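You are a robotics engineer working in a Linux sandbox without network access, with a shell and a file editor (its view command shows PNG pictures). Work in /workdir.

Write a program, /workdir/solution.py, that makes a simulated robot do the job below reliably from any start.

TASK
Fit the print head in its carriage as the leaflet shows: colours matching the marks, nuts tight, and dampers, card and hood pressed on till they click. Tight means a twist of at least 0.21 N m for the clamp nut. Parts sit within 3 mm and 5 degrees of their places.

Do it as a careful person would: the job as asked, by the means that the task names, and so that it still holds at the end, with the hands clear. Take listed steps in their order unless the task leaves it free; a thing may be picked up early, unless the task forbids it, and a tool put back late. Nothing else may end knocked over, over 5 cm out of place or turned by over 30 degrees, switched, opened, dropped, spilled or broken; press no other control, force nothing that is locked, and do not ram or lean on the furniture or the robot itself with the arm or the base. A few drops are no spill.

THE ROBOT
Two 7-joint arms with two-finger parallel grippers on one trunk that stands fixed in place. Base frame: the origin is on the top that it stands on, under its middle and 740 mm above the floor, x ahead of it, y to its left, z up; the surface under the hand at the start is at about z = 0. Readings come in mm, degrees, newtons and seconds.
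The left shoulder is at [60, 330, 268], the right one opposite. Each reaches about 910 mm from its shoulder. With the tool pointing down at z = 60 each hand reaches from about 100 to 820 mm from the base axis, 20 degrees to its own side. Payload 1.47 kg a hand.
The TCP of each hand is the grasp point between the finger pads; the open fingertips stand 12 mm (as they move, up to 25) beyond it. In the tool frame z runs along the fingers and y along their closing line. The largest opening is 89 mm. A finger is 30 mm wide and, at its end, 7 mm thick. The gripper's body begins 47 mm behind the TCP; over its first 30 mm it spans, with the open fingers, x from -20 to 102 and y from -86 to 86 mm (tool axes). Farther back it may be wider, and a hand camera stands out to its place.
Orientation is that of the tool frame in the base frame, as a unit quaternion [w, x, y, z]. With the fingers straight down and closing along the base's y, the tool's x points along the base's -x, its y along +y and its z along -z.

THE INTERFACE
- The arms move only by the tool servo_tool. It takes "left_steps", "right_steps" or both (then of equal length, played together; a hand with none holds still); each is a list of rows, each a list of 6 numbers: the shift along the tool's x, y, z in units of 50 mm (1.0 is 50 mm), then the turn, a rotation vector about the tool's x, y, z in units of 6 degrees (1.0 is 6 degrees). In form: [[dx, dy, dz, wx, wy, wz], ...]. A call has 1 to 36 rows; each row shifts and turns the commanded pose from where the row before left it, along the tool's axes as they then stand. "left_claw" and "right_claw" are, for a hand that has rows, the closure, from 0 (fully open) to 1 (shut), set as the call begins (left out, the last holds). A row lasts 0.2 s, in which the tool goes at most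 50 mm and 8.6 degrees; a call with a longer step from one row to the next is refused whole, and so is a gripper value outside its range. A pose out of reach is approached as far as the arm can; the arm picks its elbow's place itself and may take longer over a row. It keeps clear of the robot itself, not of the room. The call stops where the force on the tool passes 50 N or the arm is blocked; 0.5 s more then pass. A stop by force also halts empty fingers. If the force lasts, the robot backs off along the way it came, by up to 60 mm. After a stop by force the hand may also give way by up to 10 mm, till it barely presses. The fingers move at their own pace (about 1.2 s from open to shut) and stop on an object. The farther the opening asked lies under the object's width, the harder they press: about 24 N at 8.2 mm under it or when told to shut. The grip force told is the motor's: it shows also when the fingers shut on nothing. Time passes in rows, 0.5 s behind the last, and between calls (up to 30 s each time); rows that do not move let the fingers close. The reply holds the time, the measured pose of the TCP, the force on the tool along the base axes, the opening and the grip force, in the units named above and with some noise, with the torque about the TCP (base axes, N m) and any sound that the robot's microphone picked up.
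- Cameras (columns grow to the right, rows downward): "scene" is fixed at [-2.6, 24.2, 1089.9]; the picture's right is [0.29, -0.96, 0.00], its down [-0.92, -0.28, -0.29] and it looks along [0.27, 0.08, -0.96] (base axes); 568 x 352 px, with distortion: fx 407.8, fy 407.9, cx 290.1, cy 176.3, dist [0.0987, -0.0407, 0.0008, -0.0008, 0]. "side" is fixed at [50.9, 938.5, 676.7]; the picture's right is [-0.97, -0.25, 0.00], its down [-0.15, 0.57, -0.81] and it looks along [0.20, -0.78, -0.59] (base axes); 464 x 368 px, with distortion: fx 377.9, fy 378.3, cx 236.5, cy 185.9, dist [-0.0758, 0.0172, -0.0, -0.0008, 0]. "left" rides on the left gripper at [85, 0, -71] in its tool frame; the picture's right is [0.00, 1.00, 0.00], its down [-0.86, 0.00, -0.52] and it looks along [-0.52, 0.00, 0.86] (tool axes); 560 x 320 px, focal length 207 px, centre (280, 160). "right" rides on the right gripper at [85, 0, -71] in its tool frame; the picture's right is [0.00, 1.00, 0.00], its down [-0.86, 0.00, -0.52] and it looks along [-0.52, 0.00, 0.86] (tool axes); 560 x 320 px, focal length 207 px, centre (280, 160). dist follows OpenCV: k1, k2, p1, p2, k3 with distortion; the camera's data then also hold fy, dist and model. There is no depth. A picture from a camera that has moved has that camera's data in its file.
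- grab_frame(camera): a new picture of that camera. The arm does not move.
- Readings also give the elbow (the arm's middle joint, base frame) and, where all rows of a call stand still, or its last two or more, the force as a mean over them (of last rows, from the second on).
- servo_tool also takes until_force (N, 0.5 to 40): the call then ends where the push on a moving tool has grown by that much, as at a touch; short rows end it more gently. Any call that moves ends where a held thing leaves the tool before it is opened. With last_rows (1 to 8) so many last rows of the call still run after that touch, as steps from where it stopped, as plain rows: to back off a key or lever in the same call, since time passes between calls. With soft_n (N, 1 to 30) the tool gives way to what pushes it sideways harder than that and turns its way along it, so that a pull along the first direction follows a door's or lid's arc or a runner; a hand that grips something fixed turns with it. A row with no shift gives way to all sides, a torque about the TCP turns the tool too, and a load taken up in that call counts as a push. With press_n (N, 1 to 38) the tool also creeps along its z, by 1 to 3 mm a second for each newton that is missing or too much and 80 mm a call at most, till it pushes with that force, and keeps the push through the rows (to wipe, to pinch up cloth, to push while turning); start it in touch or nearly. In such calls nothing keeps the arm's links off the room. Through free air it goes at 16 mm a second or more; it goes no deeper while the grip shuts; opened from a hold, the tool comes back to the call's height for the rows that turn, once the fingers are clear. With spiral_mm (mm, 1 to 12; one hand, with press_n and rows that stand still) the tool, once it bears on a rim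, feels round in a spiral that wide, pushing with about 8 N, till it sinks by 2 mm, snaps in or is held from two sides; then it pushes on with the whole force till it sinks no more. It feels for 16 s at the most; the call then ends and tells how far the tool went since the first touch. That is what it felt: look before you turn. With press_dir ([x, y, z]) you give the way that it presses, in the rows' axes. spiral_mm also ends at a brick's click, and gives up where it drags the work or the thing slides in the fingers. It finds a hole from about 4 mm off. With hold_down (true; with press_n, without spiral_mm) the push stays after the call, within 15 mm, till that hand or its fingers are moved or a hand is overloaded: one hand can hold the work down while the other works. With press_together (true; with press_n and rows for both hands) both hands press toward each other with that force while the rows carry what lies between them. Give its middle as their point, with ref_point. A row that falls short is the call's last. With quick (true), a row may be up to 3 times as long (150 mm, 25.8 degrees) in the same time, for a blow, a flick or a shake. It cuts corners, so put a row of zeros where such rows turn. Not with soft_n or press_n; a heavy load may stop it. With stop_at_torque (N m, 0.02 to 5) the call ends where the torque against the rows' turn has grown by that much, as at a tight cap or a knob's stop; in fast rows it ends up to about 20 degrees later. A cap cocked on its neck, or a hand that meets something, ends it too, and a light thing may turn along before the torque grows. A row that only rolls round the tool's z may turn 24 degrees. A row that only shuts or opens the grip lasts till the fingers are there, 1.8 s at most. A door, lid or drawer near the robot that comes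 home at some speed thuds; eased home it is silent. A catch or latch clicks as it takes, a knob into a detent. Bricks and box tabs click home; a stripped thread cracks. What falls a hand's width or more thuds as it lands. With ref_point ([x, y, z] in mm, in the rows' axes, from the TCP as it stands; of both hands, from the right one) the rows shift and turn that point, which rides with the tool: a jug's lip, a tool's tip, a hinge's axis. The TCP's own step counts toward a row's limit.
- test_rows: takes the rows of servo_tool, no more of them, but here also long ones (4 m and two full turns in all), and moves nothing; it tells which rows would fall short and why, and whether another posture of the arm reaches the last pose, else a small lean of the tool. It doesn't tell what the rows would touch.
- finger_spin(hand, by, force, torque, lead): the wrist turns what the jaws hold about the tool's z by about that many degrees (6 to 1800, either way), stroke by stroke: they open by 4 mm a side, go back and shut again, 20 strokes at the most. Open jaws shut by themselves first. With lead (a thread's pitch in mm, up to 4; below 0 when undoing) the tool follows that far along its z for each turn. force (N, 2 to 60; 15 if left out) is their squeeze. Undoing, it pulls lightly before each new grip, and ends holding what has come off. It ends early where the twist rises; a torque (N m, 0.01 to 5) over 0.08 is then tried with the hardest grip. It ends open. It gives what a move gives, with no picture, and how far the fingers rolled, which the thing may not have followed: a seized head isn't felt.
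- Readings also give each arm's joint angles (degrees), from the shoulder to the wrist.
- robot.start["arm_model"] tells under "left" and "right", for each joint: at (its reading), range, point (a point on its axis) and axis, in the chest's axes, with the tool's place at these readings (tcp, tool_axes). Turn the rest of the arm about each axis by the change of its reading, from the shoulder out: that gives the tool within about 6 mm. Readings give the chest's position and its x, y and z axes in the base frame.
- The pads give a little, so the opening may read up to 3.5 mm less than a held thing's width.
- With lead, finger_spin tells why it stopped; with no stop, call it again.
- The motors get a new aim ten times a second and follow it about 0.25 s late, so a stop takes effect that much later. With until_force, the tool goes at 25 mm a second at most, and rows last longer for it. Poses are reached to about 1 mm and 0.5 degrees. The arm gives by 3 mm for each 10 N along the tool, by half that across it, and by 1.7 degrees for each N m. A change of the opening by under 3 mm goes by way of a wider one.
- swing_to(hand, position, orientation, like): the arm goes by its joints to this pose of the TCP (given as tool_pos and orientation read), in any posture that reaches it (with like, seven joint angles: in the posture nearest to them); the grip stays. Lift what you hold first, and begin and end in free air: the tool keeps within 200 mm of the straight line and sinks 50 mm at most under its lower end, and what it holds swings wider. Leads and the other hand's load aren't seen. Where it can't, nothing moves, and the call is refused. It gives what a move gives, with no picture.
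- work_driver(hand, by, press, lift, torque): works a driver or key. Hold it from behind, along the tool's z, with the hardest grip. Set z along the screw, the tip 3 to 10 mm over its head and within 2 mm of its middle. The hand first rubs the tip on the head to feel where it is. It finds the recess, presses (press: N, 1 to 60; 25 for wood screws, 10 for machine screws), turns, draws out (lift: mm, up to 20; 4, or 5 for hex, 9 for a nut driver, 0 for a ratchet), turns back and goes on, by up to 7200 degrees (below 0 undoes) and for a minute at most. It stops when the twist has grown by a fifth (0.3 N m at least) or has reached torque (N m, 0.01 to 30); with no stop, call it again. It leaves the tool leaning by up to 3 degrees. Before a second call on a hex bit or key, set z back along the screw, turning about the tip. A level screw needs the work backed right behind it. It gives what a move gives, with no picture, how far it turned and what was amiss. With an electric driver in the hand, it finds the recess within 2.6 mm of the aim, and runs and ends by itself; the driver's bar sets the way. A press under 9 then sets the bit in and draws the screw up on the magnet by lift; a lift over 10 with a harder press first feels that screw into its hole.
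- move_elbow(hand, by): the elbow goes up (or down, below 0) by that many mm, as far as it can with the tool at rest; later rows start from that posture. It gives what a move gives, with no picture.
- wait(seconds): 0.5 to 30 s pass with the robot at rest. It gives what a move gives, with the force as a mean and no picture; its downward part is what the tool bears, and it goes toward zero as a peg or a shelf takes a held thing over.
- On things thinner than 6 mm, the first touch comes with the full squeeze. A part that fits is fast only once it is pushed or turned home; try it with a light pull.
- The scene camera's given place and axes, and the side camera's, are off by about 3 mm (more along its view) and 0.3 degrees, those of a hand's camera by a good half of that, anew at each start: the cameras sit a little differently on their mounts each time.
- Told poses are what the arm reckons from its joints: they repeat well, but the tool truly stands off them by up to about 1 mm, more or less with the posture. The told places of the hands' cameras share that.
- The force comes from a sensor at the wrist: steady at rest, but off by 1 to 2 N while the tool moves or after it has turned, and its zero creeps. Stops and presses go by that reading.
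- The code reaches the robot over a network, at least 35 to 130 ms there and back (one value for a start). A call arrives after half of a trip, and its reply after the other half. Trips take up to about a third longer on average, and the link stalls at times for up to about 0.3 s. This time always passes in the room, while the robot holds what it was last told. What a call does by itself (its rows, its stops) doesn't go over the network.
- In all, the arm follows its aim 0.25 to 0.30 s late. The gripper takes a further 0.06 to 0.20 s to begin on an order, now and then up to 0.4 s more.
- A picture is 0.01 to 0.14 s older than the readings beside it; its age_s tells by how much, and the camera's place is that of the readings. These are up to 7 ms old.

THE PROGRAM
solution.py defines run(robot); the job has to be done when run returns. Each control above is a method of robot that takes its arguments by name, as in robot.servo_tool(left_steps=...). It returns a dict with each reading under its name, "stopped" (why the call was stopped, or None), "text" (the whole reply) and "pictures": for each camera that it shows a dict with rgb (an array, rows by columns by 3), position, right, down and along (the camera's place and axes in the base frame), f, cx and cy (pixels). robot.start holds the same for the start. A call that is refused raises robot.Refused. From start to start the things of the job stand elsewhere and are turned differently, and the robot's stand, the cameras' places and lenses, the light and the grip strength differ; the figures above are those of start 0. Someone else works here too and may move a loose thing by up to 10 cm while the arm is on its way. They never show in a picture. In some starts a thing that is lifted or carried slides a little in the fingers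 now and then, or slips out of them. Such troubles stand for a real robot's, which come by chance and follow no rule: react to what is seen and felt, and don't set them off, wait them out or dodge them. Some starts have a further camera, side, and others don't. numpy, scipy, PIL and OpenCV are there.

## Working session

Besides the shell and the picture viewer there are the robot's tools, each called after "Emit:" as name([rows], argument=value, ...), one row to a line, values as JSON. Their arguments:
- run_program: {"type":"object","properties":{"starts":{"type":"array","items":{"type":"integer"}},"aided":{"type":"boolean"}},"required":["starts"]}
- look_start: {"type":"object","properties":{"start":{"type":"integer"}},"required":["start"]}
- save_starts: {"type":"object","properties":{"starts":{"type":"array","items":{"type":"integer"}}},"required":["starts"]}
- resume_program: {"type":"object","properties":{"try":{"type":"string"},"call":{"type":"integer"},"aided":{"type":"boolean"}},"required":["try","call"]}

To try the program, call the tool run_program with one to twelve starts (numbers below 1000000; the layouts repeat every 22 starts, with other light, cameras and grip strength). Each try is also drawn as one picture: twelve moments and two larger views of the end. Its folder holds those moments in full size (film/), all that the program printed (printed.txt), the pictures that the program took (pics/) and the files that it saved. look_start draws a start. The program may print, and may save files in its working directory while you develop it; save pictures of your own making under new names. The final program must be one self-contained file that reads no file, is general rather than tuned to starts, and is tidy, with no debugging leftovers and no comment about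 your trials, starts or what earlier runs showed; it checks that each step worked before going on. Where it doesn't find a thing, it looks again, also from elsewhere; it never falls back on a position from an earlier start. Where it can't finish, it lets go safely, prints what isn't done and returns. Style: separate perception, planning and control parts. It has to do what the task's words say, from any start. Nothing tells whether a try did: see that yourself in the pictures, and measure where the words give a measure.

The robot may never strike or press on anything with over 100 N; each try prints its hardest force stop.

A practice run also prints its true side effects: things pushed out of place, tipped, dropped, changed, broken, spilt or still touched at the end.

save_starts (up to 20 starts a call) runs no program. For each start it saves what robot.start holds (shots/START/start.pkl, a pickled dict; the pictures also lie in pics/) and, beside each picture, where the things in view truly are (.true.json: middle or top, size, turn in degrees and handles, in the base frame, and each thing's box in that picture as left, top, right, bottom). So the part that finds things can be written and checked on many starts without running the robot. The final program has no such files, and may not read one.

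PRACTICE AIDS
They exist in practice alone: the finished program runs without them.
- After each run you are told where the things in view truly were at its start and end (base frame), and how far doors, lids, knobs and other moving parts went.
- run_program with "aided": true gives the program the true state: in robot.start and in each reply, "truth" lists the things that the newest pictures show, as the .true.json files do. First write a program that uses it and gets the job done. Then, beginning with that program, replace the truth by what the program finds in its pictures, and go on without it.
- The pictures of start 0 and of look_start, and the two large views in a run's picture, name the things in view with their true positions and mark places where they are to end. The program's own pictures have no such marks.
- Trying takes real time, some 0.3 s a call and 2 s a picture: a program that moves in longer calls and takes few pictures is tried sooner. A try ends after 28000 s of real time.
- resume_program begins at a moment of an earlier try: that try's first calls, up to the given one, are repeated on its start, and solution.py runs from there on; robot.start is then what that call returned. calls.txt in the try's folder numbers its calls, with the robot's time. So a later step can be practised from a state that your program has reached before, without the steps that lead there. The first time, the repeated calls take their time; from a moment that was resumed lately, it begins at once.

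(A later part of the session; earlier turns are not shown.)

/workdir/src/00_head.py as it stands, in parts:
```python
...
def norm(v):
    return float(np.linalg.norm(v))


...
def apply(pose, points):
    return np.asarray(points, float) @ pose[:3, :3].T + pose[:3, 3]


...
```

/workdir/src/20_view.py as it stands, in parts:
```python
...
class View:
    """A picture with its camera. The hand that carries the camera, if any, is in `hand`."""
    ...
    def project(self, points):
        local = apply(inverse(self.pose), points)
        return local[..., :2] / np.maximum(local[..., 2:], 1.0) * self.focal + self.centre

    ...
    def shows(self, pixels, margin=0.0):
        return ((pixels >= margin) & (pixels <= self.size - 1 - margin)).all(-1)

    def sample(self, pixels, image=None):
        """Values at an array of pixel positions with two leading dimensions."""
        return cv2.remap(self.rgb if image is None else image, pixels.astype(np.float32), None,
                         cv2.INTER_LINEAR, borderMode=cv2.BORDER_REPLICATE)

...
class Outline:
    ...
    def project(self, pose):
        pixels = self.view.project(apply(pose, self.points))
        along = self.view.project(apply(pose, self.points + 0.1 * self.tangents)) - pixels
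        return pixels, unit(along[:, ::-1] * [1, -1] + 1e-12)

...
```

```bash
cd /workdir && cat src/12_things.py src/20_view.py dev/base0.py
```

```text
INKS = ("black", "cyan", "magenta", "yellow", "white")
INK_X = {ink: 22.0 * (index - 2) for index, ink in enumerate(INKS)}
STUD_X = 85.0


def damper_shape(ink):
    return Shape([block(14, 30, 0, 36, ink), rod(8, 36, 40, "brass"), block(14.2, 17, 13.8, 30.8, "label", axis=0)])


# Every thing has its origin under its middle, on the surface that it stands on.
SHAPES = {
    "carriage": Shape([
        block(248, 128, 0, 3.5, "steel", y=15), block(208, 115, 3.5, 16, "dark", y=15.7),
        *ring((143.5, 55.3), (135.6, 47.8), 16, 25, "dark"),
        *[solid for side in (-1, 1) for solid in (
            rod(22, 16, 40, "dark", x=side * STUD_X), rod(6, 40, 55, "steel", x=side * STUD_X),
            rod(3.6, 16, 23, "brass", x=side * 14, y=58))],
        block(54.4, 18.4, 16, 16.1, "cream", y=58),
        *[block(16, 10, 16, 16.1, ink, x=INK_X[ink], y=-35) for ink in INKS[1:]]]),
    "head": Shape([
        block(132, 44, 0, 24, "grey"),
        *[block(13.5, 28, 24, 24.1, ink, x=INK_X[ink]) for ink in INKS],
        *[rod(4.4, 24, 33, "steel", x=INK_X[ink]) for ink in INKS],
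        *[block(3, 28, 24, 28, "grey", x=x) for x in (-33, -11, 11, 33)]]),
    "frame": Shape([
        *ring((132, 56), (108, 36), 0, 7.5, "red"), *ring((113.5, 41.5), (108, 36), 7.5, 12.7, "red"),
        *[block(33, 28, 0, 7.5, "red", x=side * 82.5) for side in (-1, 1)],
        *[rod(7, -0.1, 7.6, "dark", x=side * STUD_X) for side in (-1, 1)]]),
    "nut": Shape([rod(27.5, 7.5, 20, "orange"), rod(16, 0, 7.5, "brass")]),
    **{ink: damper_shape(ink) for ink in INKS},
    "card": Shape([
        block(50, 14, 0, 10, "green"), block(50, 2, 10, 30, "green"), block(50, 12, 30, 46, "green"),
        *[block(10, 4.5, 15, 26, "black", x=x) for x in (-15, 0, 15)]]),
    "hood": Shape([*ring((121, 49), (115, 43), 0, 7, "black"), block(120.8, 48.8, 7, 38, "glass")]),
    "peg board": Shape([block(220, 56, 0, 8, "slate"), *[rod(3.6, 8, 16, "slate", x=42 * k) for k in range(-2, 3)]]),
}


# ======================================================================================
# Perception
# ======================================================================================

Body = namedtuple("Body", "shape pose")
Sight = namedtuple("Sight", "depth colour paint normal owner glassy")


def bench_colour(rgb):
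    """The colour of the commonest beige in a picture."""
    pixels = cv2.resize(rgb, None, fx=0.25, fy=0.25, interpolation=cv2.INTER_AREA).reshape(-1, 3).astype(np.float32)
    logs = np.log(pixels + 1)
    tint = np.column_stack([logs[:, 0] - logs[:, 1], logs[:, 2] - logs[:, 1]])
    wanted = np.log(PALETTE[0, [0, 2]] / PALETTE[0, 1])
    bright = (pixels[:, 1] > 0.55 * np.percentile(pixels[:, 1], 90)) & (pixels.max(1) < 253)
    chosen = bright
    for radius in (0.12, 0.06, 0.04, 0.03, 0.03):
        near = bright & (np.linalg.norm(tint - wanted, axis=1) < radius)
        if near.sum() < 60:
            break
        chosen, wanted = near, np.median(tint[near], axis=0)
    level = np.percentile(pixels[chosen, 1], 65) if chosen.any() else PALETTE[0, 1]
    return (level * np.exp([wanted[0], 0, wanted[1]])).astype(np.float32)


class View:
    """A picture with its camera. The hand that carries the camera, if any, is in `hand`."""

    def __init__(self, picture, mount=np.eye(4), hand=None):
        self.told = np.eye(4)
        axes = np.column_stack([picture["right"], picture["down"], picture["along"]])
        self.told[:3, :3] = Rotation.from_matrix(axes).as_matrix()
        self.told[:3, 3] = picture["position"]
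        self.pose = self.told @ mount
        self.hand = hand
        self.focal = np.array([picture["f"], picture.get("fy", picture["f"])])
        self.centre = np.array([picture["cx"], picture["cy"]]) - 0.5
        rgb = np.ascontiguousarray(picture["rgb"])
        if picture.get("dist") is not None:
            lens = np.array([[self.focal[0], 0, self.centre[0]], [0, self.focal[1], self.centre[1]], [0, 0, 1]])
            rgb = cv2.undistort(rgb, lens, np.asarray(picture["dist"], float))
        self.rgb = rgb.astype(np.float32) * (PALETTE[0] / bench_colour(rgb))
        self.size = np.array(rgb.shape[1::-1])

    @property
    def eye(self):
        return place_of(self.pose)

    def project(self, points):
        local = apply(inverse(self.pose), points)
        return local[..., :2] / np.maximum(local[..., 2:], 1.0) * self.focal + self.centre

    def rays(self, pixels):
        flat = (np.asarray(pixels, float) - self.centre) / self.focal
        return unit(np.concatenate([flat, np.ones_like(flat[..., :1])], axis=-1)) @ self.pose[:3, :3].T

    def on_level(self, pixels, height):
        rays = self.rays(pixels)
        return self.eye + rays * (height - self.eye[2]) / np.minimum(rays[..., 2:], -1e-3)

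    def shows(self, pixels, margin=0.0):
        return ((pixels >= margin) & (pixels <= self.size - 1 - margin)).all(-1)

    def sample(self, pixels, image=None):
        """Values at an array of pixel positions with two leading dimensions."""
        return cv2.remap(self.rgb if image is None else image, pixels.astype(np.float32), None,
                         cv2.INTER_LINEAR, borderMode=cv2.BORDER_REPLICATE)

    def expect(self, bodies, pixels):
        """What these pixels would show with these bodies on the bench; owner -1 is the bench."""
        rays = self.rays(pixels)
        count = len(rays)
        depth, glass = np.full(count, 5000.0), np.full(count, np.inf)
        paint, normal = np.zeros(count, int), np.tile(Z, (count, 1))
        owner, glass_owner = np.full(count, -1), np.full(count, -1)
        for index, (shape, pose) in enumerate(list(bodies) + ([self.hand] if self.hand else [])):
            distance, colour, face, pane = shape.cast(apply(inverse(pose), self.eye), rays @ pose[:3, :3])
            closer = distance < depth
            depth[closer], paint[closer], owner[closer] = distance[closer], colour[closer], index
            normal[closer] = face[closer] @ pose[:3, :3].T
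            glass_owner[pane < glass] = index
            glass = np.minimum(glass, pane)
        upward = np.clip(normal[:, 2:], -0.5, 1)
        colour = PALETTE[paint] * (np.array([0.7, 0.67, 0.62]) * (1 - upward) + upward)
        glassy = glass < depth
        colour[glassy] = 0.45 * colour[glassy] + 0.55 * PALETTE[PAINT["glass"]]
        owner[glassy] = glass_owner[glassy]
        return Sight(depth, colour, paint, normal, owner, glassy)


class Outline:
    """The edges of one body that a view should show, and where the picture has them."""

    def __init__(self, view, body, others):
        self.view = view
        shape, pose = body
        eye = apply(inverse(pose), view.eye)
        pixel = norm(eye - shape.middle) / view.focal[0]
        points, tangents = shape.edges(eye, 2.0 ** round(math.log2(max(3 * pixel, norm(shape.high - shape.low) / 70))))
        self.points, self.tangents = points, tangents
        pixels, normals = self.project(pose)
        seen = view.shows(pixels, 3) & (apply(inverse(view.pose) @ pose, points)[:, 2] > 10)
        bodies = [body, *others]
        seen[seen] = view.expect(bodies, pixels[seen]).depth > np.linalg.norm(points[seen] - eye, axis=1) - 0.6
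        pixels, normals = pixels[seen], normals[seen]
        before, after = view.expect(bodies, pixels - 0.6 * normals), view.expect(bodies, pixels + 0.6 * normals)
        step = after.colour - before.colour
        self.contrast = np.linalg.norm(step, axis=1)
        keep = (self.contrast > 14) & ((before.owner == 0) | (after.owner == 0))
        self.crease = ((before.paint == after.paint) & (before.glassy == after.glassy))[keep]
        self.glossy = (np.isin(before.paint, GLOSSY) | np.isin(after.paint, GLOSSY))[keep]
        self.points, self.tangents = points[seen][keep], tangents[seen][keep]
        self.step, self.contrast = unit(step[keep]), self.contrast[keep]
        self.sides = np.stack([before.colour[keep], after.colour[keep]], axis=1)
        self.found, self.normals, self.weights = None, None, None

    def project(self, pose):
        pixels = self.view.project(apply(pose, self.points))
        along = self.view.project(apply(pose, self.points + 0.1 * self.tangents)) - pixels
        return pixels, unit(along[:, ::-1] * [1, -1] + 1e-12)

    def search(self, pose, reach):
        """Finds each edge within `reach` pixels of where this pose puts it."""
        pixels, self.normals = self.project(pose)
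        offsets = np.arange(-reach - 1.5, reach + 1.6, 0.5)
        line = pixels[:, None] + offsets[:, None] * self.normals[:, None]
        along = self.normals[:, None, ::-1] * [1, -1]
        profile = sum(self.view.sample(line + k * along) for k in (-1, 0, 1)) / 3
        change = profile[:, 4:] + profile[:, 3:-1] - profile[:, 1:-3] - profile[:, :-4]
        right_way = np.einsum("nkc,nc->nk", change, self.step) / 1.5
        wrong_way = np.sqrt(np.maximum((change ** 2).sum(2) / 1.5 ** 2 - right_way ** 2, 0))
        offsets, middle = offsets[3:-3], right_way[:, 1:-1]
        peak = (middle >= right_way[:, :-2]) & (middle > right_way[:, 2:])
        strength = np.clip((middle - 0.5 * wrong_way[:, 1:-1] - 3) / (0.4 * self.contrast[:, None] + 4), 0, 1.3) * peak
        strength /= np.maximum(1, middle / (2 * self.contrast[:, None] + 20)) ** 2
        best = (strength * np.exp(-0.5 * (offsets / reach) ** 2)).argmax(1)
        rows = np.arange(len(best))
        a, b, c = (right_way[rows, best + k] for k in range(3))
        fraction = np.clip(0.5 * (a - c) / np.minimum(a - 2 * b + c, -1e-6), -0.5, 0.5)
        self.found = pixels + (offsets[best] + 0.5 * fraction)[:, None] * self.normals
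        self.weights = np.minimum(strength[rows, best], 1) * self.worth()

    def worth(self):
        return np.minimum(self.contrast / 60, 1) * np.where(self.crease | self.glossy, 0.4, 1)

    def errors(self, pose, camera=None):
        local = apply(inverse(self.view.pose if camera is None else camera) @ pose, self.points)
        pixels = local[:, :2] / np.maximum(local[:, 2:], 1.0) * self.view.focal + self.view.centre
        return ((pixels - self.found) * self.normals).sum(1)


GLOSSY = [PAINT["steel"], PAINT["brass"]]


def robust_solve(errors, weights, values, spreads, scale):
    """Gauss-Newton with outliers weighted down; `spreads` is how far each value may be from zero."""
    for _ in range(3):
        error = errors(values)
        slopes = np.column_stack([(errors(values + 0.01 * step) - error) / 0.01 for step in np.eye(len(values))])
        weight = weights / (1 + (error / scale) ** 2) ** 2
        prior = 1 / np.asarray(spreads, float) ** 2
        values = values - np.linalg.solve(slopes.T @ (slopes * weight[:, None]) + np.diag(prior),
                                          slopes.T @ (weight * error) + prior * values)
    return values

import numpy as np, pickle, time, cv2
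from scipy.spatial.transform import Rotation as Rot
def q2R(q): return Rot.from_quat([q[1],q[2],q[3],q[0]]).as_matrix()
def R2q(R):
    x,y,z,w=Rot.from_matrix(R).as_quat(); return [w,x,y,z]
def Rz(a): return Rot.from_euler('z',a,degrees=True).as_matrix()
def Ry(a): return Rot.from_euler('y',a,degrees=True).as_matrix()
def Rx(a): return Rot.from_euler('x',a,degrees=True).as_matrix()
DOWN=np.diag([-1.,1,-1])
def down(yaw): return Rz(yaw)@DOWN
CAMP=np.array([85.,0,-71]); CAMA=np.array([-0.5171,0,0.856])
class Bot:
    def __init__(s,robot):
        s.r=robot; s.last=robot.start; s.log=[]
    def call(s,name,**k):
        r=getattr(s.r,name)(**k)
        if 'left_tool_pos' in r: s.last=r
        return r
    def pose(s,h): return np.array(s.last[h+'_tool_pos'],float), q2R(s.last[h+'_orientation'])
    def rows(s,p,R,p1,R1,step=40,turn=8):
        rv=Rot.from_matrix(R.T@R1).as_rotvec(degrees=True)
        n=max(1,int(np.ceil(max(np.linalg.norm(p1-p)/step,np.linalg.norm(rv)/turn))))
        out=[]
        for i in range(n):
            Ri=R@Rot.from_rotvec(rv*i/n,degrees=True).as_matrix()
            out.append([*(Ri.T@(p1-p)/n/50),*(rv/n/6)])
        return [[float(x) for x in r] for r in out]
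    def move(s,h,p1,R1,step=40,turn=8,claw=None,**k):
        p,R=s.pose(h)
        rows=s.rows(p,R,np.array(p1,float),R1,step,turn)
        if claw is not None: k[h+'_claw']=claw
        for i in range(0,len(rows),36):
            r=s.call('servo_tool',**{h+'_steps':rows[i:i+36]},**k)
            if r['stopped']: print('STOPPED',r['stopped']); break
        return r
    def snap(s,c,tag=''):
        r=s.call('grab_frame',camera=c)
        s.log.append(dict(tag=tag,cam=c,pic=r['pictures'][c],read={k:v for k,v in s.last.items() if k!='pictures'},truth=r.get('truth')))
        return r
    def look(s,h,target,yaw,dist,pitch=0,roll=0):
        R=Rz(yaw)@Rx(roll)@DOWN@Ry(pitch)
        p=np.array(target,float)-R@CAMA*dist-R@CAMP
        return s.move(h,p,R)
    def save(s): pickle.dump(s.log,open('log.pkl','wb'))
import math
def unit(v): return v/np.linalg.norm(v,axis=-1,keepdims=True)
SH={'left':np.array([60.,330,268]),'right':np.array([60.,-330,268])}
SG={'left':-1,'right':1}
L1=math.hypot(293,52.5);A1=math.atan2(52.5,293);L2=math.hypot(342.5,77.5);A2=math.atan2(77.5,342.5)
def ik(h,p,R):
    z=R[:,2];F=np.array(p)-SH[h]-z*246.8
    n=unit(np.array([-F[1],F[0],0]))
    for it in range(30):
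        u=unit(np.cross(z,n)); W=F-76*u
        j1=math.atan2(W[1],W[0]); r=math.hypot(W[0],W[1]); d=math.hypot(r,W[2])
        c1=(L1*L1+d*d-L2*L2)/(2*L1*d); c2=(L1*L1+L2*L2-d*d)/(2*L1*L2)
        if abs(c1)>1 or abs(c2)>1: return None
        j2=math.atan2(r,W[2])-math.acos(c1)-A1
        j4=math.acos(c2)-A1-A2
        rad=np.array([math.cos(j1),math.sin(j1),0]); lat=np.array([-rad[1],rad[0],0])
        f=rad*math.sin(j4-j2)-np.array([0,0,math.cos(j4-j2)])
        m=np.cross(f,z)
        m=lat if np.linalg.norm(m)<1e-6 else unit(m)
        if m@n<0: m=-m
        if np.linalg.norm(m-n)<1e-5: break
        n=m
    j5=math.atan2(np.cross(lat,n)@f,lat@n); j6=math.atan2(np.cross(f,z)@n,f@z)
    j7=math.atan2(np.cross(u,R[:,0])@z,u@R[:,0])
    s=SG[h]
    return np.degrees([s*j1,j2,0,math.pi-j4,s*j5,j6,s*j7])
def swing(b,h,p,R,verbose=False):
    q=ik(h,p,R)
    if q is None: print('no ik',h,p); return None
    q[6]=np.clip(q[6],-174,174)
    t=b.last['clock']
    try: r=b.call('swing_to',hand=h,position=[float(x) for x in p],orientation=[float(x) for x in R2q(R)],like=[float(x) for x in q])
    except b.r.Refused as e: print('refused',h,np.round(p),np.round(q),e); return None
    if verbose or r['stopped']: print('swing',h,np.round(p,1),r[h+'_tool_pos'],np.round(q,1),r[h+'_joint angles'],round(r['clock']-t,1),r['stopped'])
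    return r
def lookpose(target,yaw,dist,pitch=0):
    R=Rz(yaw)@DOWN@Ry(pitch)
    return np.array(target,float)-R@CAMA*dist-R@CAMP,R
def truth(robot):
    T={}
    for t in robot.start['truth']:
        n=t['name']
        if n in T and T[n]['centre']!=t['centre']: n+='2'
        T[n]=t
    return T
np.set_printoptions(suppress=True,linewidth=200,precision=2)
```

```bash
cd /workdir && cat dev/e3.py dev/e3v.py dev/e4.py dev/e5.py dev/meas.py dev/mont.py; ls shots/0 shots/0/pics; ls v | head -50
```

```text
def tip(op): return 12-42.04+math.sqrt(55**2-((op-17.9)/2)**2)
def show(b,h,r,tag):
    extra=[l for l in r['text'].split('\n') if not l.startswith(('left_','right_','chest','clock','left joints','right joints'))]
    print(f"{tag} t={r['clock']} p={r[h+'_tool_pos']} F={r[h+'_ft_force']} M={r[h+'_moment']} op={r[h+'_opening']} g={r[h+'_gripper_force']}",r['stopped'],extra)
def tr(b,name,near=None):
    r=b.r.grab_frame(camera='scene'); r2=b.r.grab_frame(camera='left'); r3=b.r.grab_frame(camera='right')
    c=[t for x in (r,r2,r3) for t in x['truth'] if t['name']==name]
    if near is not None: c.sort(key=lambda t:np.linalg.norm(np.array(t['centre'][:2])-near[:2]))
    return c[0]
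def go(b,h,p,R,**k):
    r=b.move(h,p,R,**k); r=b.call('wait',seconds=.5)
    for i in range(2):
        r=b.move(h,p,R); 
        print('   err',b.pose(h)[0]-p, Rot.from_matrix(b.pose(h)[1]@R.T).as_rotvec(degrees=True))
    return r
def claw(b,h,op): return b.call('servo_tool',**{h+'_steps':[[0]*6],h+'_claw':float(np.clip(1-op/88.9,0,1))})
def pick(b,h,c,yaw,w,tipz):
    R=down(yaw); swing(b,h,[c[0],c[1],150],R); claw(b,h,w+16)
    go(b,h,[c[0],c[1],tipz+tip(w)],R); r=claw(b,h,0); show(b,h,r,'grip'); b.snap(h,'grip')
    z=b.pose(h)[0][2]
    r=b.move(h,[c[0],c[1],170],R); show(b,h,r,'lift'); b.snap(h,'lift')
    return z
def toolpose(rd,h):
    T=np.eye(4);q=rd[h+'_orientation'];T[:3,:3]=Rotation.from_quat([*q[1:],q[0]]).as_matrix();T[:3,3]=rd[h+'_tool_pos'];return T
def hand0(op): return Shape([block(34,16,-60,tip(op)+1,'black',y=s*(op/2+7)) for s in(-1,1)]+[block(36,60,-70,tip(op)-37,'black',y=s*(op/2+30)) for s in(-1,1)])
def mkview(e,mount=np.eye(4)): return View(e['pic'],mount,Body(hand0(e['read'][e['cam']+'_opening']),toolpose(e['read'],e['cam'])))
def D6(v): return shift(*v[:3])@turn(v[3:6])
def qfit(entries,sh,pose,mount,free_mount,others=(),reaches=(8,6,4,3,2),zs=3):
    for reach in reaches:
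        outs=[Outline(mkview(e,mount),Body(sh,pose),others) for e in entries]; outs=[o for o in outs if len(o.points)>3]
        for o in outs: o.search(pose,reach)
        def P(v): return shift(*v[:3])@about(place_of(pose),turn(Z*v[3]))@pose
        def err(v): return np.concatenate([o.errors(P(v),o.view.told@mount@D6(v[4:10])) for o in outs])
        w=np.concatenate([o.weights for o in outs])
        v=robust_solve(err,w,np.zeros(10),[10,10,zs,10]+([2,2,2,.3,.3,.3] if free_mount else [1e-4]*6),max(.7,reach/2.5))
        e=err(v); pose=P(v);mount=mount@D6(v[4:10])
    print('  fit',np.median(np.abs(e[w>.2])).round(2),place_of(pose),round(yaw_of(pose),2),('mount',place_of(mount),turn_of(mount)) if free_mount else '')
    return pose,mount
def vpick(b,h,name,sh,mount,w,tipz,dyaw=0,near=None):
    t=tr(b,name,near); c=t['centre']; swing(b,h,[c[0],c[1],150],down(t['yaw']+dyaw))
    t=tr(b,name,near); print(t); c=t['centre']; R=down(t['yaw']+dyaw)
    b.move(h,np.array([c[0],c[1],90])-R[:,0]*50,R); b.call('wait',seconds=.5); b.snap(h,'pre')
    b.move(h,np.array([c[0],c[1],80]),R); b.call('wait',seconds=.5); b.snap(h,'pre')
    P,_=qfit(b.log[-2:],SHAPES[sh],flat_pose(c[0],c[1],t['yaw']),mount,False)
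    z=pick(b,h,place_of(P),(yaw_of(P) if sh!='nut' else t['yaw'])+dyaw,w,tipz)
    P,_=qfit(b.log[-2:-1],SHAPES[sh],P,mount,False,zs=1e-4,reaches=(4,3,2))
    G=inverse(toolpose(b.log[-2]['read'],h))@P
    P2,_=qfit(b.log[-1:],SHAPES[sh],toolpose(b.log[-1]['read'],h)@G,mount,False,reaches=(4,3,2))
    print('  inhand',place_of(G),place_of(inverse(toolpose(b.log[-1]['read'],h))@P2))
    return G
def hover(b,h,goal,G,up):
    T=goal@inverse(G); p=place_of(T); R=down(yaw_of(T)+180); p=place_of(goal)-R@place_of(G)
    swing(b,h,[p[0],p[1],170],R); go(b,h,p+Z*up,R); b.snap(h,'hover'); print('  goal tcp',p)
    return p,R
def run(robot):
    b=Bot(robot); T=truth(robot)
    swing(b,'right',[350,-220,300],down(90))
    for yaw,op in ((0,88),(90,88),(90,30)):
        swing(b,'left',[350,100,150],down(yaw)); claw(b,'left',op)
        p,R=lookpose([350,100,230],90,330,-50); swing(b,'right',p,R,1); b.snap('right','hand')
    swing(b,'right',[250,-520,300],down(135))
    h='left'; claw(b,h,88.9)
    for yaw in (45,135,225,315):
        p,R=lookpose([350,210,10],yaw,220,0); swing(b,h,p-R[:,0]*40,R); b.call('wait',seconds=.5); b.snap(h,'cal')
    best=None
    v=mkview(b.log[-1]); m=(v.rgb[...,0]-v.rgb[...,1]>70)&(v.rgb[...,2]-v.rgb[...,1]>25); yy,xx=np.nonzero(m); w=v.on_level(np.c_[xx,yy],16); w=w[np.linalg.norm(w[:,:2]-[310,210],axis=1)<60].mean(0); print(w)
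    C,mount=qfit(b.log[-4:],SHAPES['carriage'],flat_pose(w[0]+35,w[1],-90),np.eye(4),True,zs=1e-4)
    print(repr(C),repr(mount))
    G=vpick(b,h,'print head','head',mount,44,12)
    p,R=hover(b,h,C@shift(0,0,16),G,16)
    r=b.move(h,p-Z*4,R,step=3,until_force=6); show(b,h,r,'head down')
    claw(b,h,56); b.move(h,p+Z*90,R); claw(b,h,89); b.snap(h,'after'); print(tr(b,'print head'))
    G=vpick(b,h,'clamp frame','frame',mount,56,1.5)
    p,R=hover(b,h,C@shift(0,0,40),G,22)
    r=b.move(h,p-Z*4,R,step=3,until_force=6); show(b,h,r,'frame down')
    claw(b,h,70); b.move(h,p+Z*90,R); claw(b,h,89); b.snap(h,'after'); print(tr(b,'clamp frame'))
    G=vpick(b,h,'clamp nut','nut',mount,28,5,near=np.array([236,-6]))
    p,R=hover(b,h,C@shift(85,0,48),G,16)
    r=b.move(h,p-Z*4,R,step=2,until_force=5); show(b,h,r,'nut down');b.snap(h,'nut');  print(tr(b,'clamp nut',p))
    for i in range(2):
        r=b.call('finger_spin',hand=h,by=1800,force=20,torque=0.3,lead=1.0); show(b,h,r,'spin');  print(tr(b,'clamp nut',p))
    b.move(h,p+Z*90,b.pose(h)[1]); claw(b,h,89); b.snap(h,'after')
    b.save()
def run(robot):
    b=Bot(robot); t0=time.time()
    for h in ('left','right'):
        p,R=b.pose(h); b.move(h,[p[0],p[1],380],R)
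    def sp(h,az,r,z,pitch):
        az=az*(1 if h=='left' else -1)
        return SH[h]*[1,1,0]+Rz(az)@[r,0,z], down(az+180)@Ry(pitch)
    swing(b,'right',*sp('right',55,300,330,20),1)
    for h,azs in (('left',(-75,-40,0,50)),('right',(50,0,-40,-75))):
        for az in azs:
            swing(b,h,*sp(h,az,400 if az>-60 else 330,330,31 if az>-60 else 20),1); b.snap(h,'sur')
            if h=='right' and az==50: b.snap('scene','sur'); b.snap('side','side')
    h='right'; swing(b,h,[400,-300,330],down(90),1)
    print('T',time.time()-t0)
    if robot.start['left_tool_pos'][0]<365:
      p0=b.pose(h)[0]; c=np.zeros(3)
      for d in [0,0,0,.3,.3,.3,.3,-.3,-.3,-.3,-.3,0,0,2,0,-2,0,10,0,-10,0]:
        r=b.call('servo_tool',right_steps=[[d/50,0,0,0,0,0]]); c[1]-=d
        print(d,b.pose(h)[0]-p0-c,Rot.from_matrix(b.pose(h)[1]@down(90).T).as_rotvec(degrees=True),r['clock'])
    print('T',time.time()-t0)
    t0=time.time(); a=np.random.rand(300,300)
    for i in range(3000): np.exp(a[:30]).sum()
    print('cpu',time.time()-t0)
    b.save()
import pickle,sys
for f in ('00_head','10_shape','20_view'): exec(open(f'/workdir/src/{f}.py').read())
np.set_printoptions(precision=2,suppress=True,linewidth=160)
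INKS=("black","cyan","magenta","yellow","white")
def toolpose(rd,h):
    T=np.eye(4);q=rd[h+'_orientation'];T[:3,:3]=Rotation.from_quat([*q[1:],q[0]]).as_matrix();T[:3,3]=rd[h+'_tool_pos'];return T
def hand0(op): return Shape([block(34,16,-60,13,'black',y=s*(op/2+7)) for s in(-1,1)]+[block(36,60,-70,-25,'black',y=s*(op/2+30)) for s in(-1,1)])
def mkview(e,mount=np.eye(4)): return View(e['pic'],mount,Body(hand0(e['read'][e['cam']+'_opening']),toolpose(e['read'],e['cam'])))
def carriage(p):
    return [block(p['pl'],p['pw'],0,p['ph'],'steel',y=p['py']),block(p['bl'],p['bw'],p['ph'],p['bh'],'dark',y=p['by']),
      *ring((p['ol'],p['ow']),(p['il'],p['iw']),p['bh'],p['wh'],'dark'),
      *[s for k in(-1,1) for s in(rod(p['pd'],p['bh'],p['pz'],'dark',x=k*p['sx']),rod(p['sd'],p['pz'],p['sz'],'steel',x=k*p['sx']),rod(p['nd'],p['bh'],p['nz'],'brass',x=k*p['nx'],y=p['ny']))],
      block(p['kl'],p['kw'],p['bh'],p['bh']+.2,'cream',y=p['ky']),
      *[block(p['ml'],p['mw'],p['bh'],p['bh']+.2,c,x=(i-2)*p['mp'],y=p['my']) for i,c in enumerate(INKS) if i]]
def draw(view,outs,poses,sc=3,box=None):
    im=cv2.resize(np.clip(view.rgb,0,255).astype(np.uint8)[:,:,::-1],None,fx=sc,fy=sc,interpolation=cv2.INTER_CUBIC); al=[]
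    for o,P in zip(outs,poses):
        px,n=o.project(P); al.append(px)
        for a,w in zip(px,o.weights if o.weights is not None else np.ones(len(px))): cv2.circle(im,tuple(np.round(((a+.5)*sc-.5)*16).astype(int).tolist()),16,(0,255,0) if w>.1 else (0,0,255),-1,cv2.LINE_AA,4)
    if box:
        c=((np.vstack(al).min(0)+np.vstack(al).max(0))/2*sc); im=cv2.getRectSubPix(im,box,(float(c[0]),float(c[1])))
    return im[::-1,::-1]
def D6(v): return shift(*v[:3])@turn(v[3:6])
def measure(entries,fn,p,pose,mount,free_mount,fixed=(),others=(),reaches=(8,6,4,3,2,2),zs=0.3):
    names=[k for k in p if k not in fixed]
    for reach in reaches:
        sh=Shape(fn(p)); outs=[Outline(mkview(e,mount),Body(sh,pose),others) for e in entries]; outs=[o for o in outs if len(o.points)>3]
        B=[]
        for o in outs:
            o.search(pose,reach)
            d=np.abs(o.points[:,None]-(sh.lows+sh.highs)/2)-(sh.highs-sh.lows)/2
            isrod=np.array([s.axis is not None for s in sh.solids])
            sc=np.where(d.max(2)<1e-6,(np.abs(d)<1e-6).sum(2)+1.5*isrod,-1); idx=sc.argmax(1)
            fr=(o.points-sh.lows[idx])/(sh.highs-sh.lows)[idx]; b=[]
            for k in names:
                s2=fn({**p,k:p[k]+1}); lo=np.array([s.low for s in s2])[idx];hi=np.array([s.high for s in s2])[idx]; b.append(lo+fr*(hi-lo)-o.points)
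            B.append((o.points.copy(),np.array(b).reshape(len(names),len(idx),3)))
        def P(v): return shift(*v[:3])@about(place_of(pose),turn(Z*v[3]))@pose
        def err(v):
            r=[]
            for o,(p0,b) in zip(outs,B):
                o.points=p0+np.tensordot(v[10:],b,1); r.append(o.errors(P(v),o.view.told@mount@D6(v[4:10])))
            return np.concatenate(r)
        w=np.concatenate([o.weights for o in outs])
        v=robust_solve(err,w,np.zeros(10+len(names)),[10,10,zs,10]+([2,2,2,.3,.3,.3] if free_mount else [1e-4]*6)+[1]*len(names),max(.7,reach/2.5))
        e=err(v); pose=P(v);mount=mount@D6(v[4:10]); p={**p,**{k:p[k]+x for k,x in zip(names,v[10:])}}
    print('med err',np.median(np.abs(e[w>.2])).round(2),'pose',place_of(pose),round(yaw_of(pose),2),'mount',place_of(mount),turn_of(mount)); print({k:round(float(x),1) for k,x in p.items()})
    return p,pose,mount,outs
def grid(ims,cols,name='v/m.png'):
    ims=list(ims)
    while len(ims)%cols: ims.append(ims[0]*0)
    cv2.imwrite(name,np.vstack([np.hstack(ims[i:i+cols]) for i in range(0,len(ims),cols)]))
import sys,pickle,cv2,numpy as np
run,tag=sys.argv[1:3]; sc=float(sys.argv[3]); cols=int(sys.argv[4]); sl=eval('slice('+(sys.argv[5] if len(sys.argv)>5 else 'None')+')')
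L=pickle.load(open(run+'/log.pkl','rb'))
ims=[]
for i,e in enumerate(L):
    if tag=='all' or e['tag'].startswith(tag):
        im=e['pic']['rgb'][:,:,::-1]
        if e['cam'] in('left','right'): im=im[::-1,::-1]
        im=cv2.resize(im,(int(560*sc),int(320*sc)),interpolation=cv2.INTER_CUBIC)
        cv2.putText(im,f"{i} {e['tag']}",(5,im.shape[0]-8),0,0.6,(0,0,255),2); ims.append(im)
ims=ims[sl]
while len(ims)%cols: ims.append(ims[0]*0)
cv2.imwrite(sys.argv[6] if len(sys.argv)>6 else 'v/m.png',np.vstack([np.hstack(ims[i:i+cols]) for i in range(0,len(ims),cols)]))
shots/0:
pics
start.pkl

shots/0/pics:
000_left.json
000_left.png
000_left.true.json
000_right.json
000_right.png
000_right.true.json
000_scene.json
000_scene.png
000_scene.true.json
000_side.json
000_side.png
000_side.true.json
m.png
m2.png
r.png
```

View /workdir/start0/pics/000_scene.png

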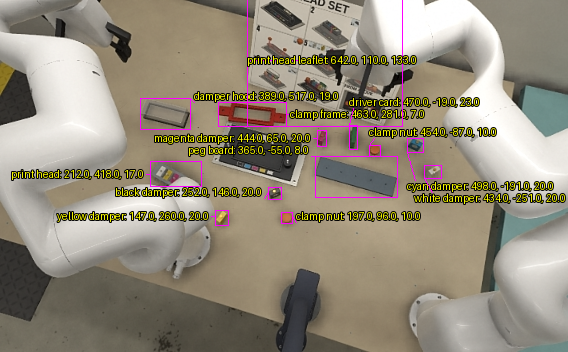

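View /workdir/start0/pics/000_side.png

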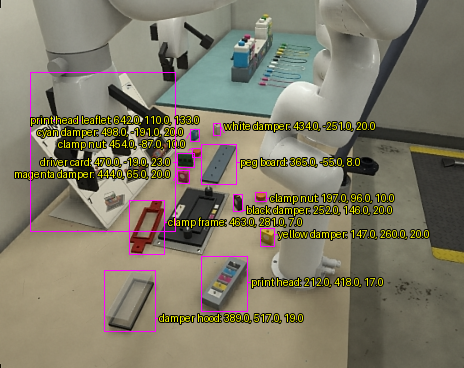

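```bash
cd /workdir && cat > dev/lay.py <<'E'
import json,glob,pickle,numpy as np
def layout(k):
    T={}
    for s in (k,k+22):
      for f in glob.glob(f'/workdir/shots/{s}/pics/*.true.json'):
        d=json.load(open(f)); d=d if isinstance(d,list) else d.get('things',d)
        for t in d:
            n=t['name']
            if n in T and np.linalg.norm(np.array(T[n]['centre'])-t['centre'])>8: n+='2'
            T[n]=t
    return T
if __name__=='__main__':
    ab={'print head':'H','clamp frame':'F','clamp nut':'n','clamp nut2':'n','driver card':'card','damper hood':'hood','print head leaflet':'L','peg board':'P'}
    for k in range(22):
        T=layout(k)
        print(k,' '.join(f"{ab.get(n,n[0])}({t['centre'][0]:.0f},{t['centre'][1]:.0f}"+(f",y{t['yaw']:.0f}" if n in('print head leaflet',) else '')+(f",T{t['tilt']:.0f}" if t.get('tilt',0)>2 else '')+')' for n,t in sorted(T.items())))
E
python3 dev/lay.py
python3 - <<'E'
import pickle,cv2,numpy as np
ims=[]
for k in (1,5,20,6,11,13,3,7,16):
    s=pickle.load(open(f'/workdir/shots/{k}/start.pkl','rb'))
    im=cv2.resize(s['pictures']['scene']['rgb'][:,:,::-1],(560,350)); cv2.putText(im,str(k),(5,25),0,.9,(0,0,255),2); ims.append(im)
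cv2.imwrite('/workdir/v/m.png',np.vstack([np.hstack(ims[i:i+3]) for i in (0,3,6)]))
E
```

```text
0 b(252,146) F(463,281) n(197,96) n(454,-87) c(498,-191) hood(389,517) card(470,-19) m(444,65) P(365,-55) H(212,418) L(642,111,y-93) w(434,-251) y(147,260)
1 b(461,-93) F(173,62) n(684,-495) n(271,-216) c(419,-409) hood(250,-19) card(570,-505) m(533,-419,T90) P(571,-363) H(134,-159) L(633,-16,y-42) w(606,-290) y(568,-183)
2 b(515,-286) F(181,143) n(763,-354) n(323,-286) c(471,-111) hood(350,93) card(549,-171) m(540,-310,T90) P(530,-429) H(132,-135) L(658,-22,y-44) w(576,-387,T90) y(563,-295)
3 b(227,63) F(194,291) n(473,272) n(164,93) c(489,193) hood(498,420) card(271,-212) m(248,141) P(365,-55) H(269,504) L(636,121,y-91) w(456,39) y(283,45)
4 b(382,80) F(338,469) n(277,-181) n(439,0) c(179,175) hood(542,428) card(481,-78) m(194,35) P(365,-55) H(193,406) L(629,53,y-91) w(469,63) y(469,202)
5 b(353,-294) F(251,42) n(296,-321) n(605,-229) c(516,-164) hood(183,-236) card(272,-257) m(710,-301) P(580,-346) H(107,-50) L(676,-56,y-45) w(365,-418) y(570,-177)
6 b(270,-150) F(543,387) n(396,105) n(137,212) c(183,-83) hood(653,318) card(258,-20) m(59,-149) P(148,-14) H(282,357) L(521,13,y-131) w(328,20) y(211,284)
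7 b(230,60) F(255,622) n(213,247) n(233,193) c(454,378) hood(468,481) card(181,100) m(511,-211) P(365,-55) H(220,384) L(638,96,y-86) w(485,75) y(453,95,T90)
8 b(159,114) F(526,413) n(191,217) n(194,300) c(89,17) hood(611,269) card(263,-18) m(233,87,T97) P(148,-14) H(404,511) L(472,-55,y-144) w(155,256) y(174,-143)
9 b(241,92) F(269,473) n(443,6) n(250,184) c(450,313) hood(512,459) card(505,-171) m(445,-107) P(365,-55) H(156,207) L(638,70,y-89) w(491,242) y(182,25)
10 b(152,89) F(352,478) n(504,-84) n(184,218) c(136,164) hood(517,518) card(476,-163) m(162,-128) P(365,-55) H(195,382) L(658,101,y-92) w(483,249) y(463,94)
11 b(217,-117) F(173,217) n(405,17) n(379,-33) c(169,25) hood(556,198) card(-53,-118) m(351,-82) P(149,-85) H(365,289) L(502,-133,y-139) w(108,-2) y(95,123)
12 b(296,-296) F(280,484) n(461,-201) n(418,92) c(219,298) hood(398,486) card(246,-114) m(112,-156) P(315,-105) H(115,169) L(586,150,y-90) w(180,102) y(453,45)
13 b(315,-4) F(604,436) n(493,183) n(176,284) c(313,290,T95) hood(422,510) card(41,119) m(130,194) P(148,-14) H(239,389) L(544,-9,y-138) w(282,-69) y(273,52,T85)
14 b(315,11) F(312,428) n(183,-92) n(112,240) c(170,145) hood(637,280) card(247,257) m(105,103) H(469,483) L(497,-66,y-139) w(184,251) y(115,45)
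15 b(393,59) F(484,374) n(469,108) n(176,327) c(292,-39) hood(689,193) card(48,-193) m(180,113) P(148,-14) H(335,423) L(510,-60,y-137) w(15,-117) y(242,255)
16 b(315,89,T18) F(392,467) n(236,-6) n(148,141) c(166,90) hood(599,421) card(460,-85) m(459,50) P(365,-55) H(233,499) L(622,86,y-94) w(467,140) y(275,200,T12)
17 b(170,271) F(515,365) n(178,-154) n(238,-76) c(504,189) hood(610,246) card(31,140) m(189,44) H(332,413) L(503,-45,y-130) w(468,164) y(306,305)
18 b(493,-139) F(424,201) n(279,364) n(405,15) c(196,256) hood(475,437) card(211,-288) m(461,-292) P(315,-105) H(269,456) L(606,115,y-91) w(176,82) y(357,-303)
19 b(270,-59) F(578,390) n(106,220) n(227,306) c(303,19) hood(679,170) card(193,-125) m(147,-95) P(148,-14) H(294,433) L(469,-74,y-135) w(181,161) y(409,97)
20 b(529,-123) F(191,168) n(351,-300) n(587,-504) c(271,-222) hood(169,-69) card(299,-400) m(459,-100) P(580,-346) H(98,-199) L(592,57,y-44) w(585,-222) y(765,-304)
21 b(273,-333) F(138,136) n(553,-164) n(434,-425) c(631,-283) hood(247,-254) card(511,-371) m(650,-320) P(580,-346) H(180,-84) L(649,-61,y-42) w(610,-482) y(486,-114)
```

View /workdir/v/m.png

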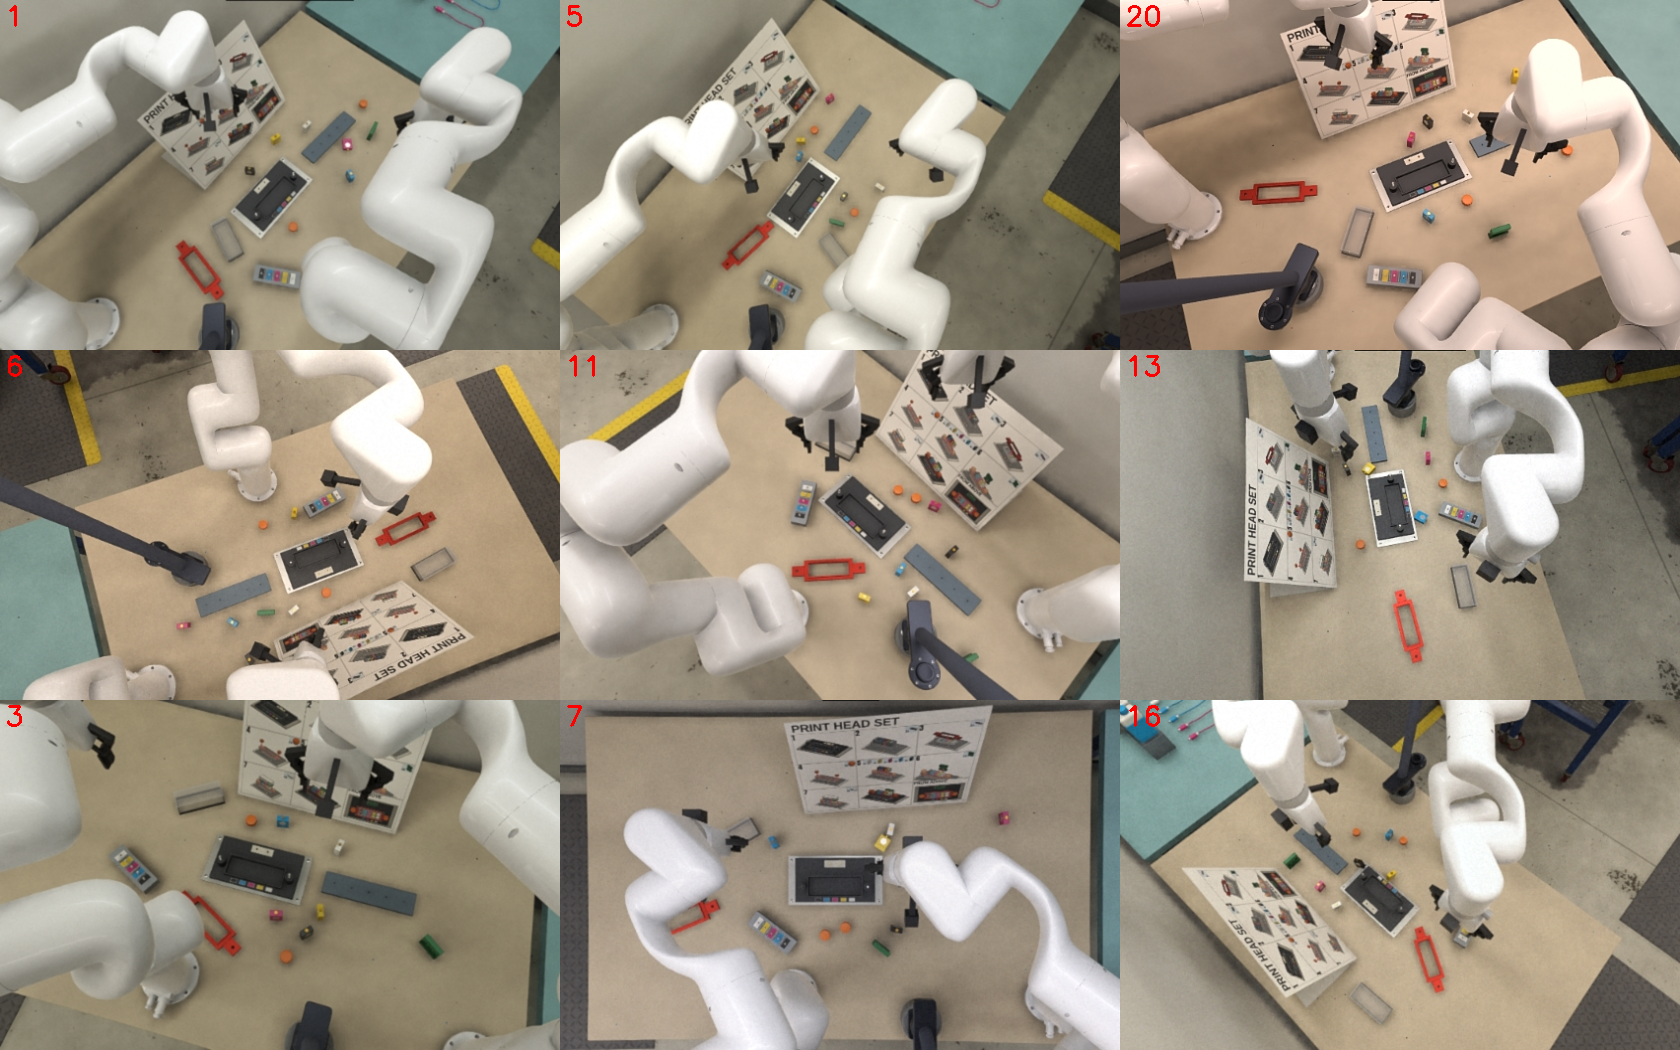

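```bash
cd /workdir && cat > dev/lib.py <<'E'
import pickle,sys,glob,time,json
import numpy as np
np.set_printoptions(precision=2,suppress=True,linewidth=170)
def load_src(upto='99'):
    for f in sorted(glob.glob('/workdir/src/*.py')):
        if f.split('/')[-1][:2]<=upto: exec(compile(open(f).read(),f,'exec'),globals())
def toolpose(rd,h):
    T=np.eye(4);q=rd[h+'_orientation'];T[:3,:3]=Rotation.from_quat([*q[1:],q[0]]).as_matrix();T[:3,3]=rd[h+'_tool_pos'];return T
def grid(ims,cols,name='/workdir/v/m.png'):
    ims=list(ims); H=max(i.shape[0] for i in ims); W=max(i.shape[1] for i in ims)
    ims=[np.pad(i,((0,H-i.shape[0]),(0,W-i.shape[1]),(0,0))) for i in ims]
    while len(ims)%cols: ims.append(ims[0]*0)
    cv2.imwrite(name,np.vstack([np.hstack(ims[i:i+cols]) for i in range(0,len(ims),cols)]))
def bgr(a): return np.ascontiguousarray(np.clip(a,0,255).astype(np.uint8)[:,:,::-1])
def rectify(v,P,ax,ay,xs,ys,sc,step=20,gain=1):
    """image on the plane through P's origin spanned by local axes ax, ay"""
    gx,gy=np.meshgrid(np.arange(xs[0],xs[1],1/sc),np.arange(ys[0],ys[1],1/sc))
    pts=apply(P,gx[...,None]*np.array(ax)+gy[...,None]*np.array(ay)); px=v.project(pts)
    im=bgr(255*(v.sample(px)/255)**(1/gain)*v.shows(px)[...,None]); ov=im.copy()
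    for x in range(-(-xs[0]//step)*step,xs[1],step):
        cv2.line(ov,(int((x-xs[0])*sc),0),(int((x-xs[0])*sc),9999),(255,0,0),1)
    for y in range(-(-ys[0]//step)*step,ys[1],step):
        cv2.line(ov,(0,int((y-ys[0])*sc)),(9999,int((y-ys[0])*sc)),(255,0,0),1)
    im=cv2.addWeighted(im,.75,ov,.25,0)
    for x in range(-(-xs[0]//step)*step,xs[1],step): cv2.putText(im,str(x),(int((x-xs[0])*sc)-10,10),0,.33,(0,0,255),1)
    for y in range(-(-ys[0]//step)*step,ys[1],step): cv2.putText(im,str(y),(0,int((y-ys[0])*sc)+4),0,.33,(0,0,255),1)
    return im
def start(k): return pickle.load(open(f'/workdir/shots/{k}/start.pkl','rb'))
E
python3 - <<'E'
exec(open('/workdir/dev/lib.py').read()); load_src('20')
L=pickle.load(open('/workdir/runs/005_start16/log.pkl','rb'))
ims=[]
for e,ax in zip(L[:3],(X,Y,Y)):
    ims.append(rectify(View(e['pic']),toolpose(e['read'],'left'),ax,Z,(-125,125),(-260,40),2,gain=1.8))
grid(ims,3)
s=start(0); print(json.dumps(s['arm_model']['right'])[:1200])
E
```

```text
{"at": [30.27, 8.9, 10.31, 90.4, -1.61, 80.84, -139.17], "range": [[-175.0, 175.0], [-116.0, 118.0], [-175.0, 175.0], [-3.0, 181.0], [-175.0, 175.0], [-95.0, 178.0], [-175.0, 175.0]], "point": [[60.0, -330.0, 0.0], [60.0, -330.0, 0.0], [99.2, -307.1, 289.5], [138.5, -273.3, 281.5], [405.5, -46.3, 303.5], [405.5, -46.3, 303.5], [463.1, 3.2, 206.5]], "axis": [[0.0, 0.0, 1.0], [-0.5041, 0.8637, 0.0], [0.1336, 0.078, 0.988], [-0.6487, 0.7605, 0.0277], [0.7483, 0.644, -0.1591], [-0.6523, 0.7579, -0.0001], [0.0, -0.0001, -1.0]], "slides": [false, false, false, false, false, false, false], "tcp": [463.1, 3.2, 56.7], "tool_axes": [[-1.0, 0.002, 0.0], [0.002, 1.0, -0.0001], [0.0, -0.0001, -1.0]]}
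```

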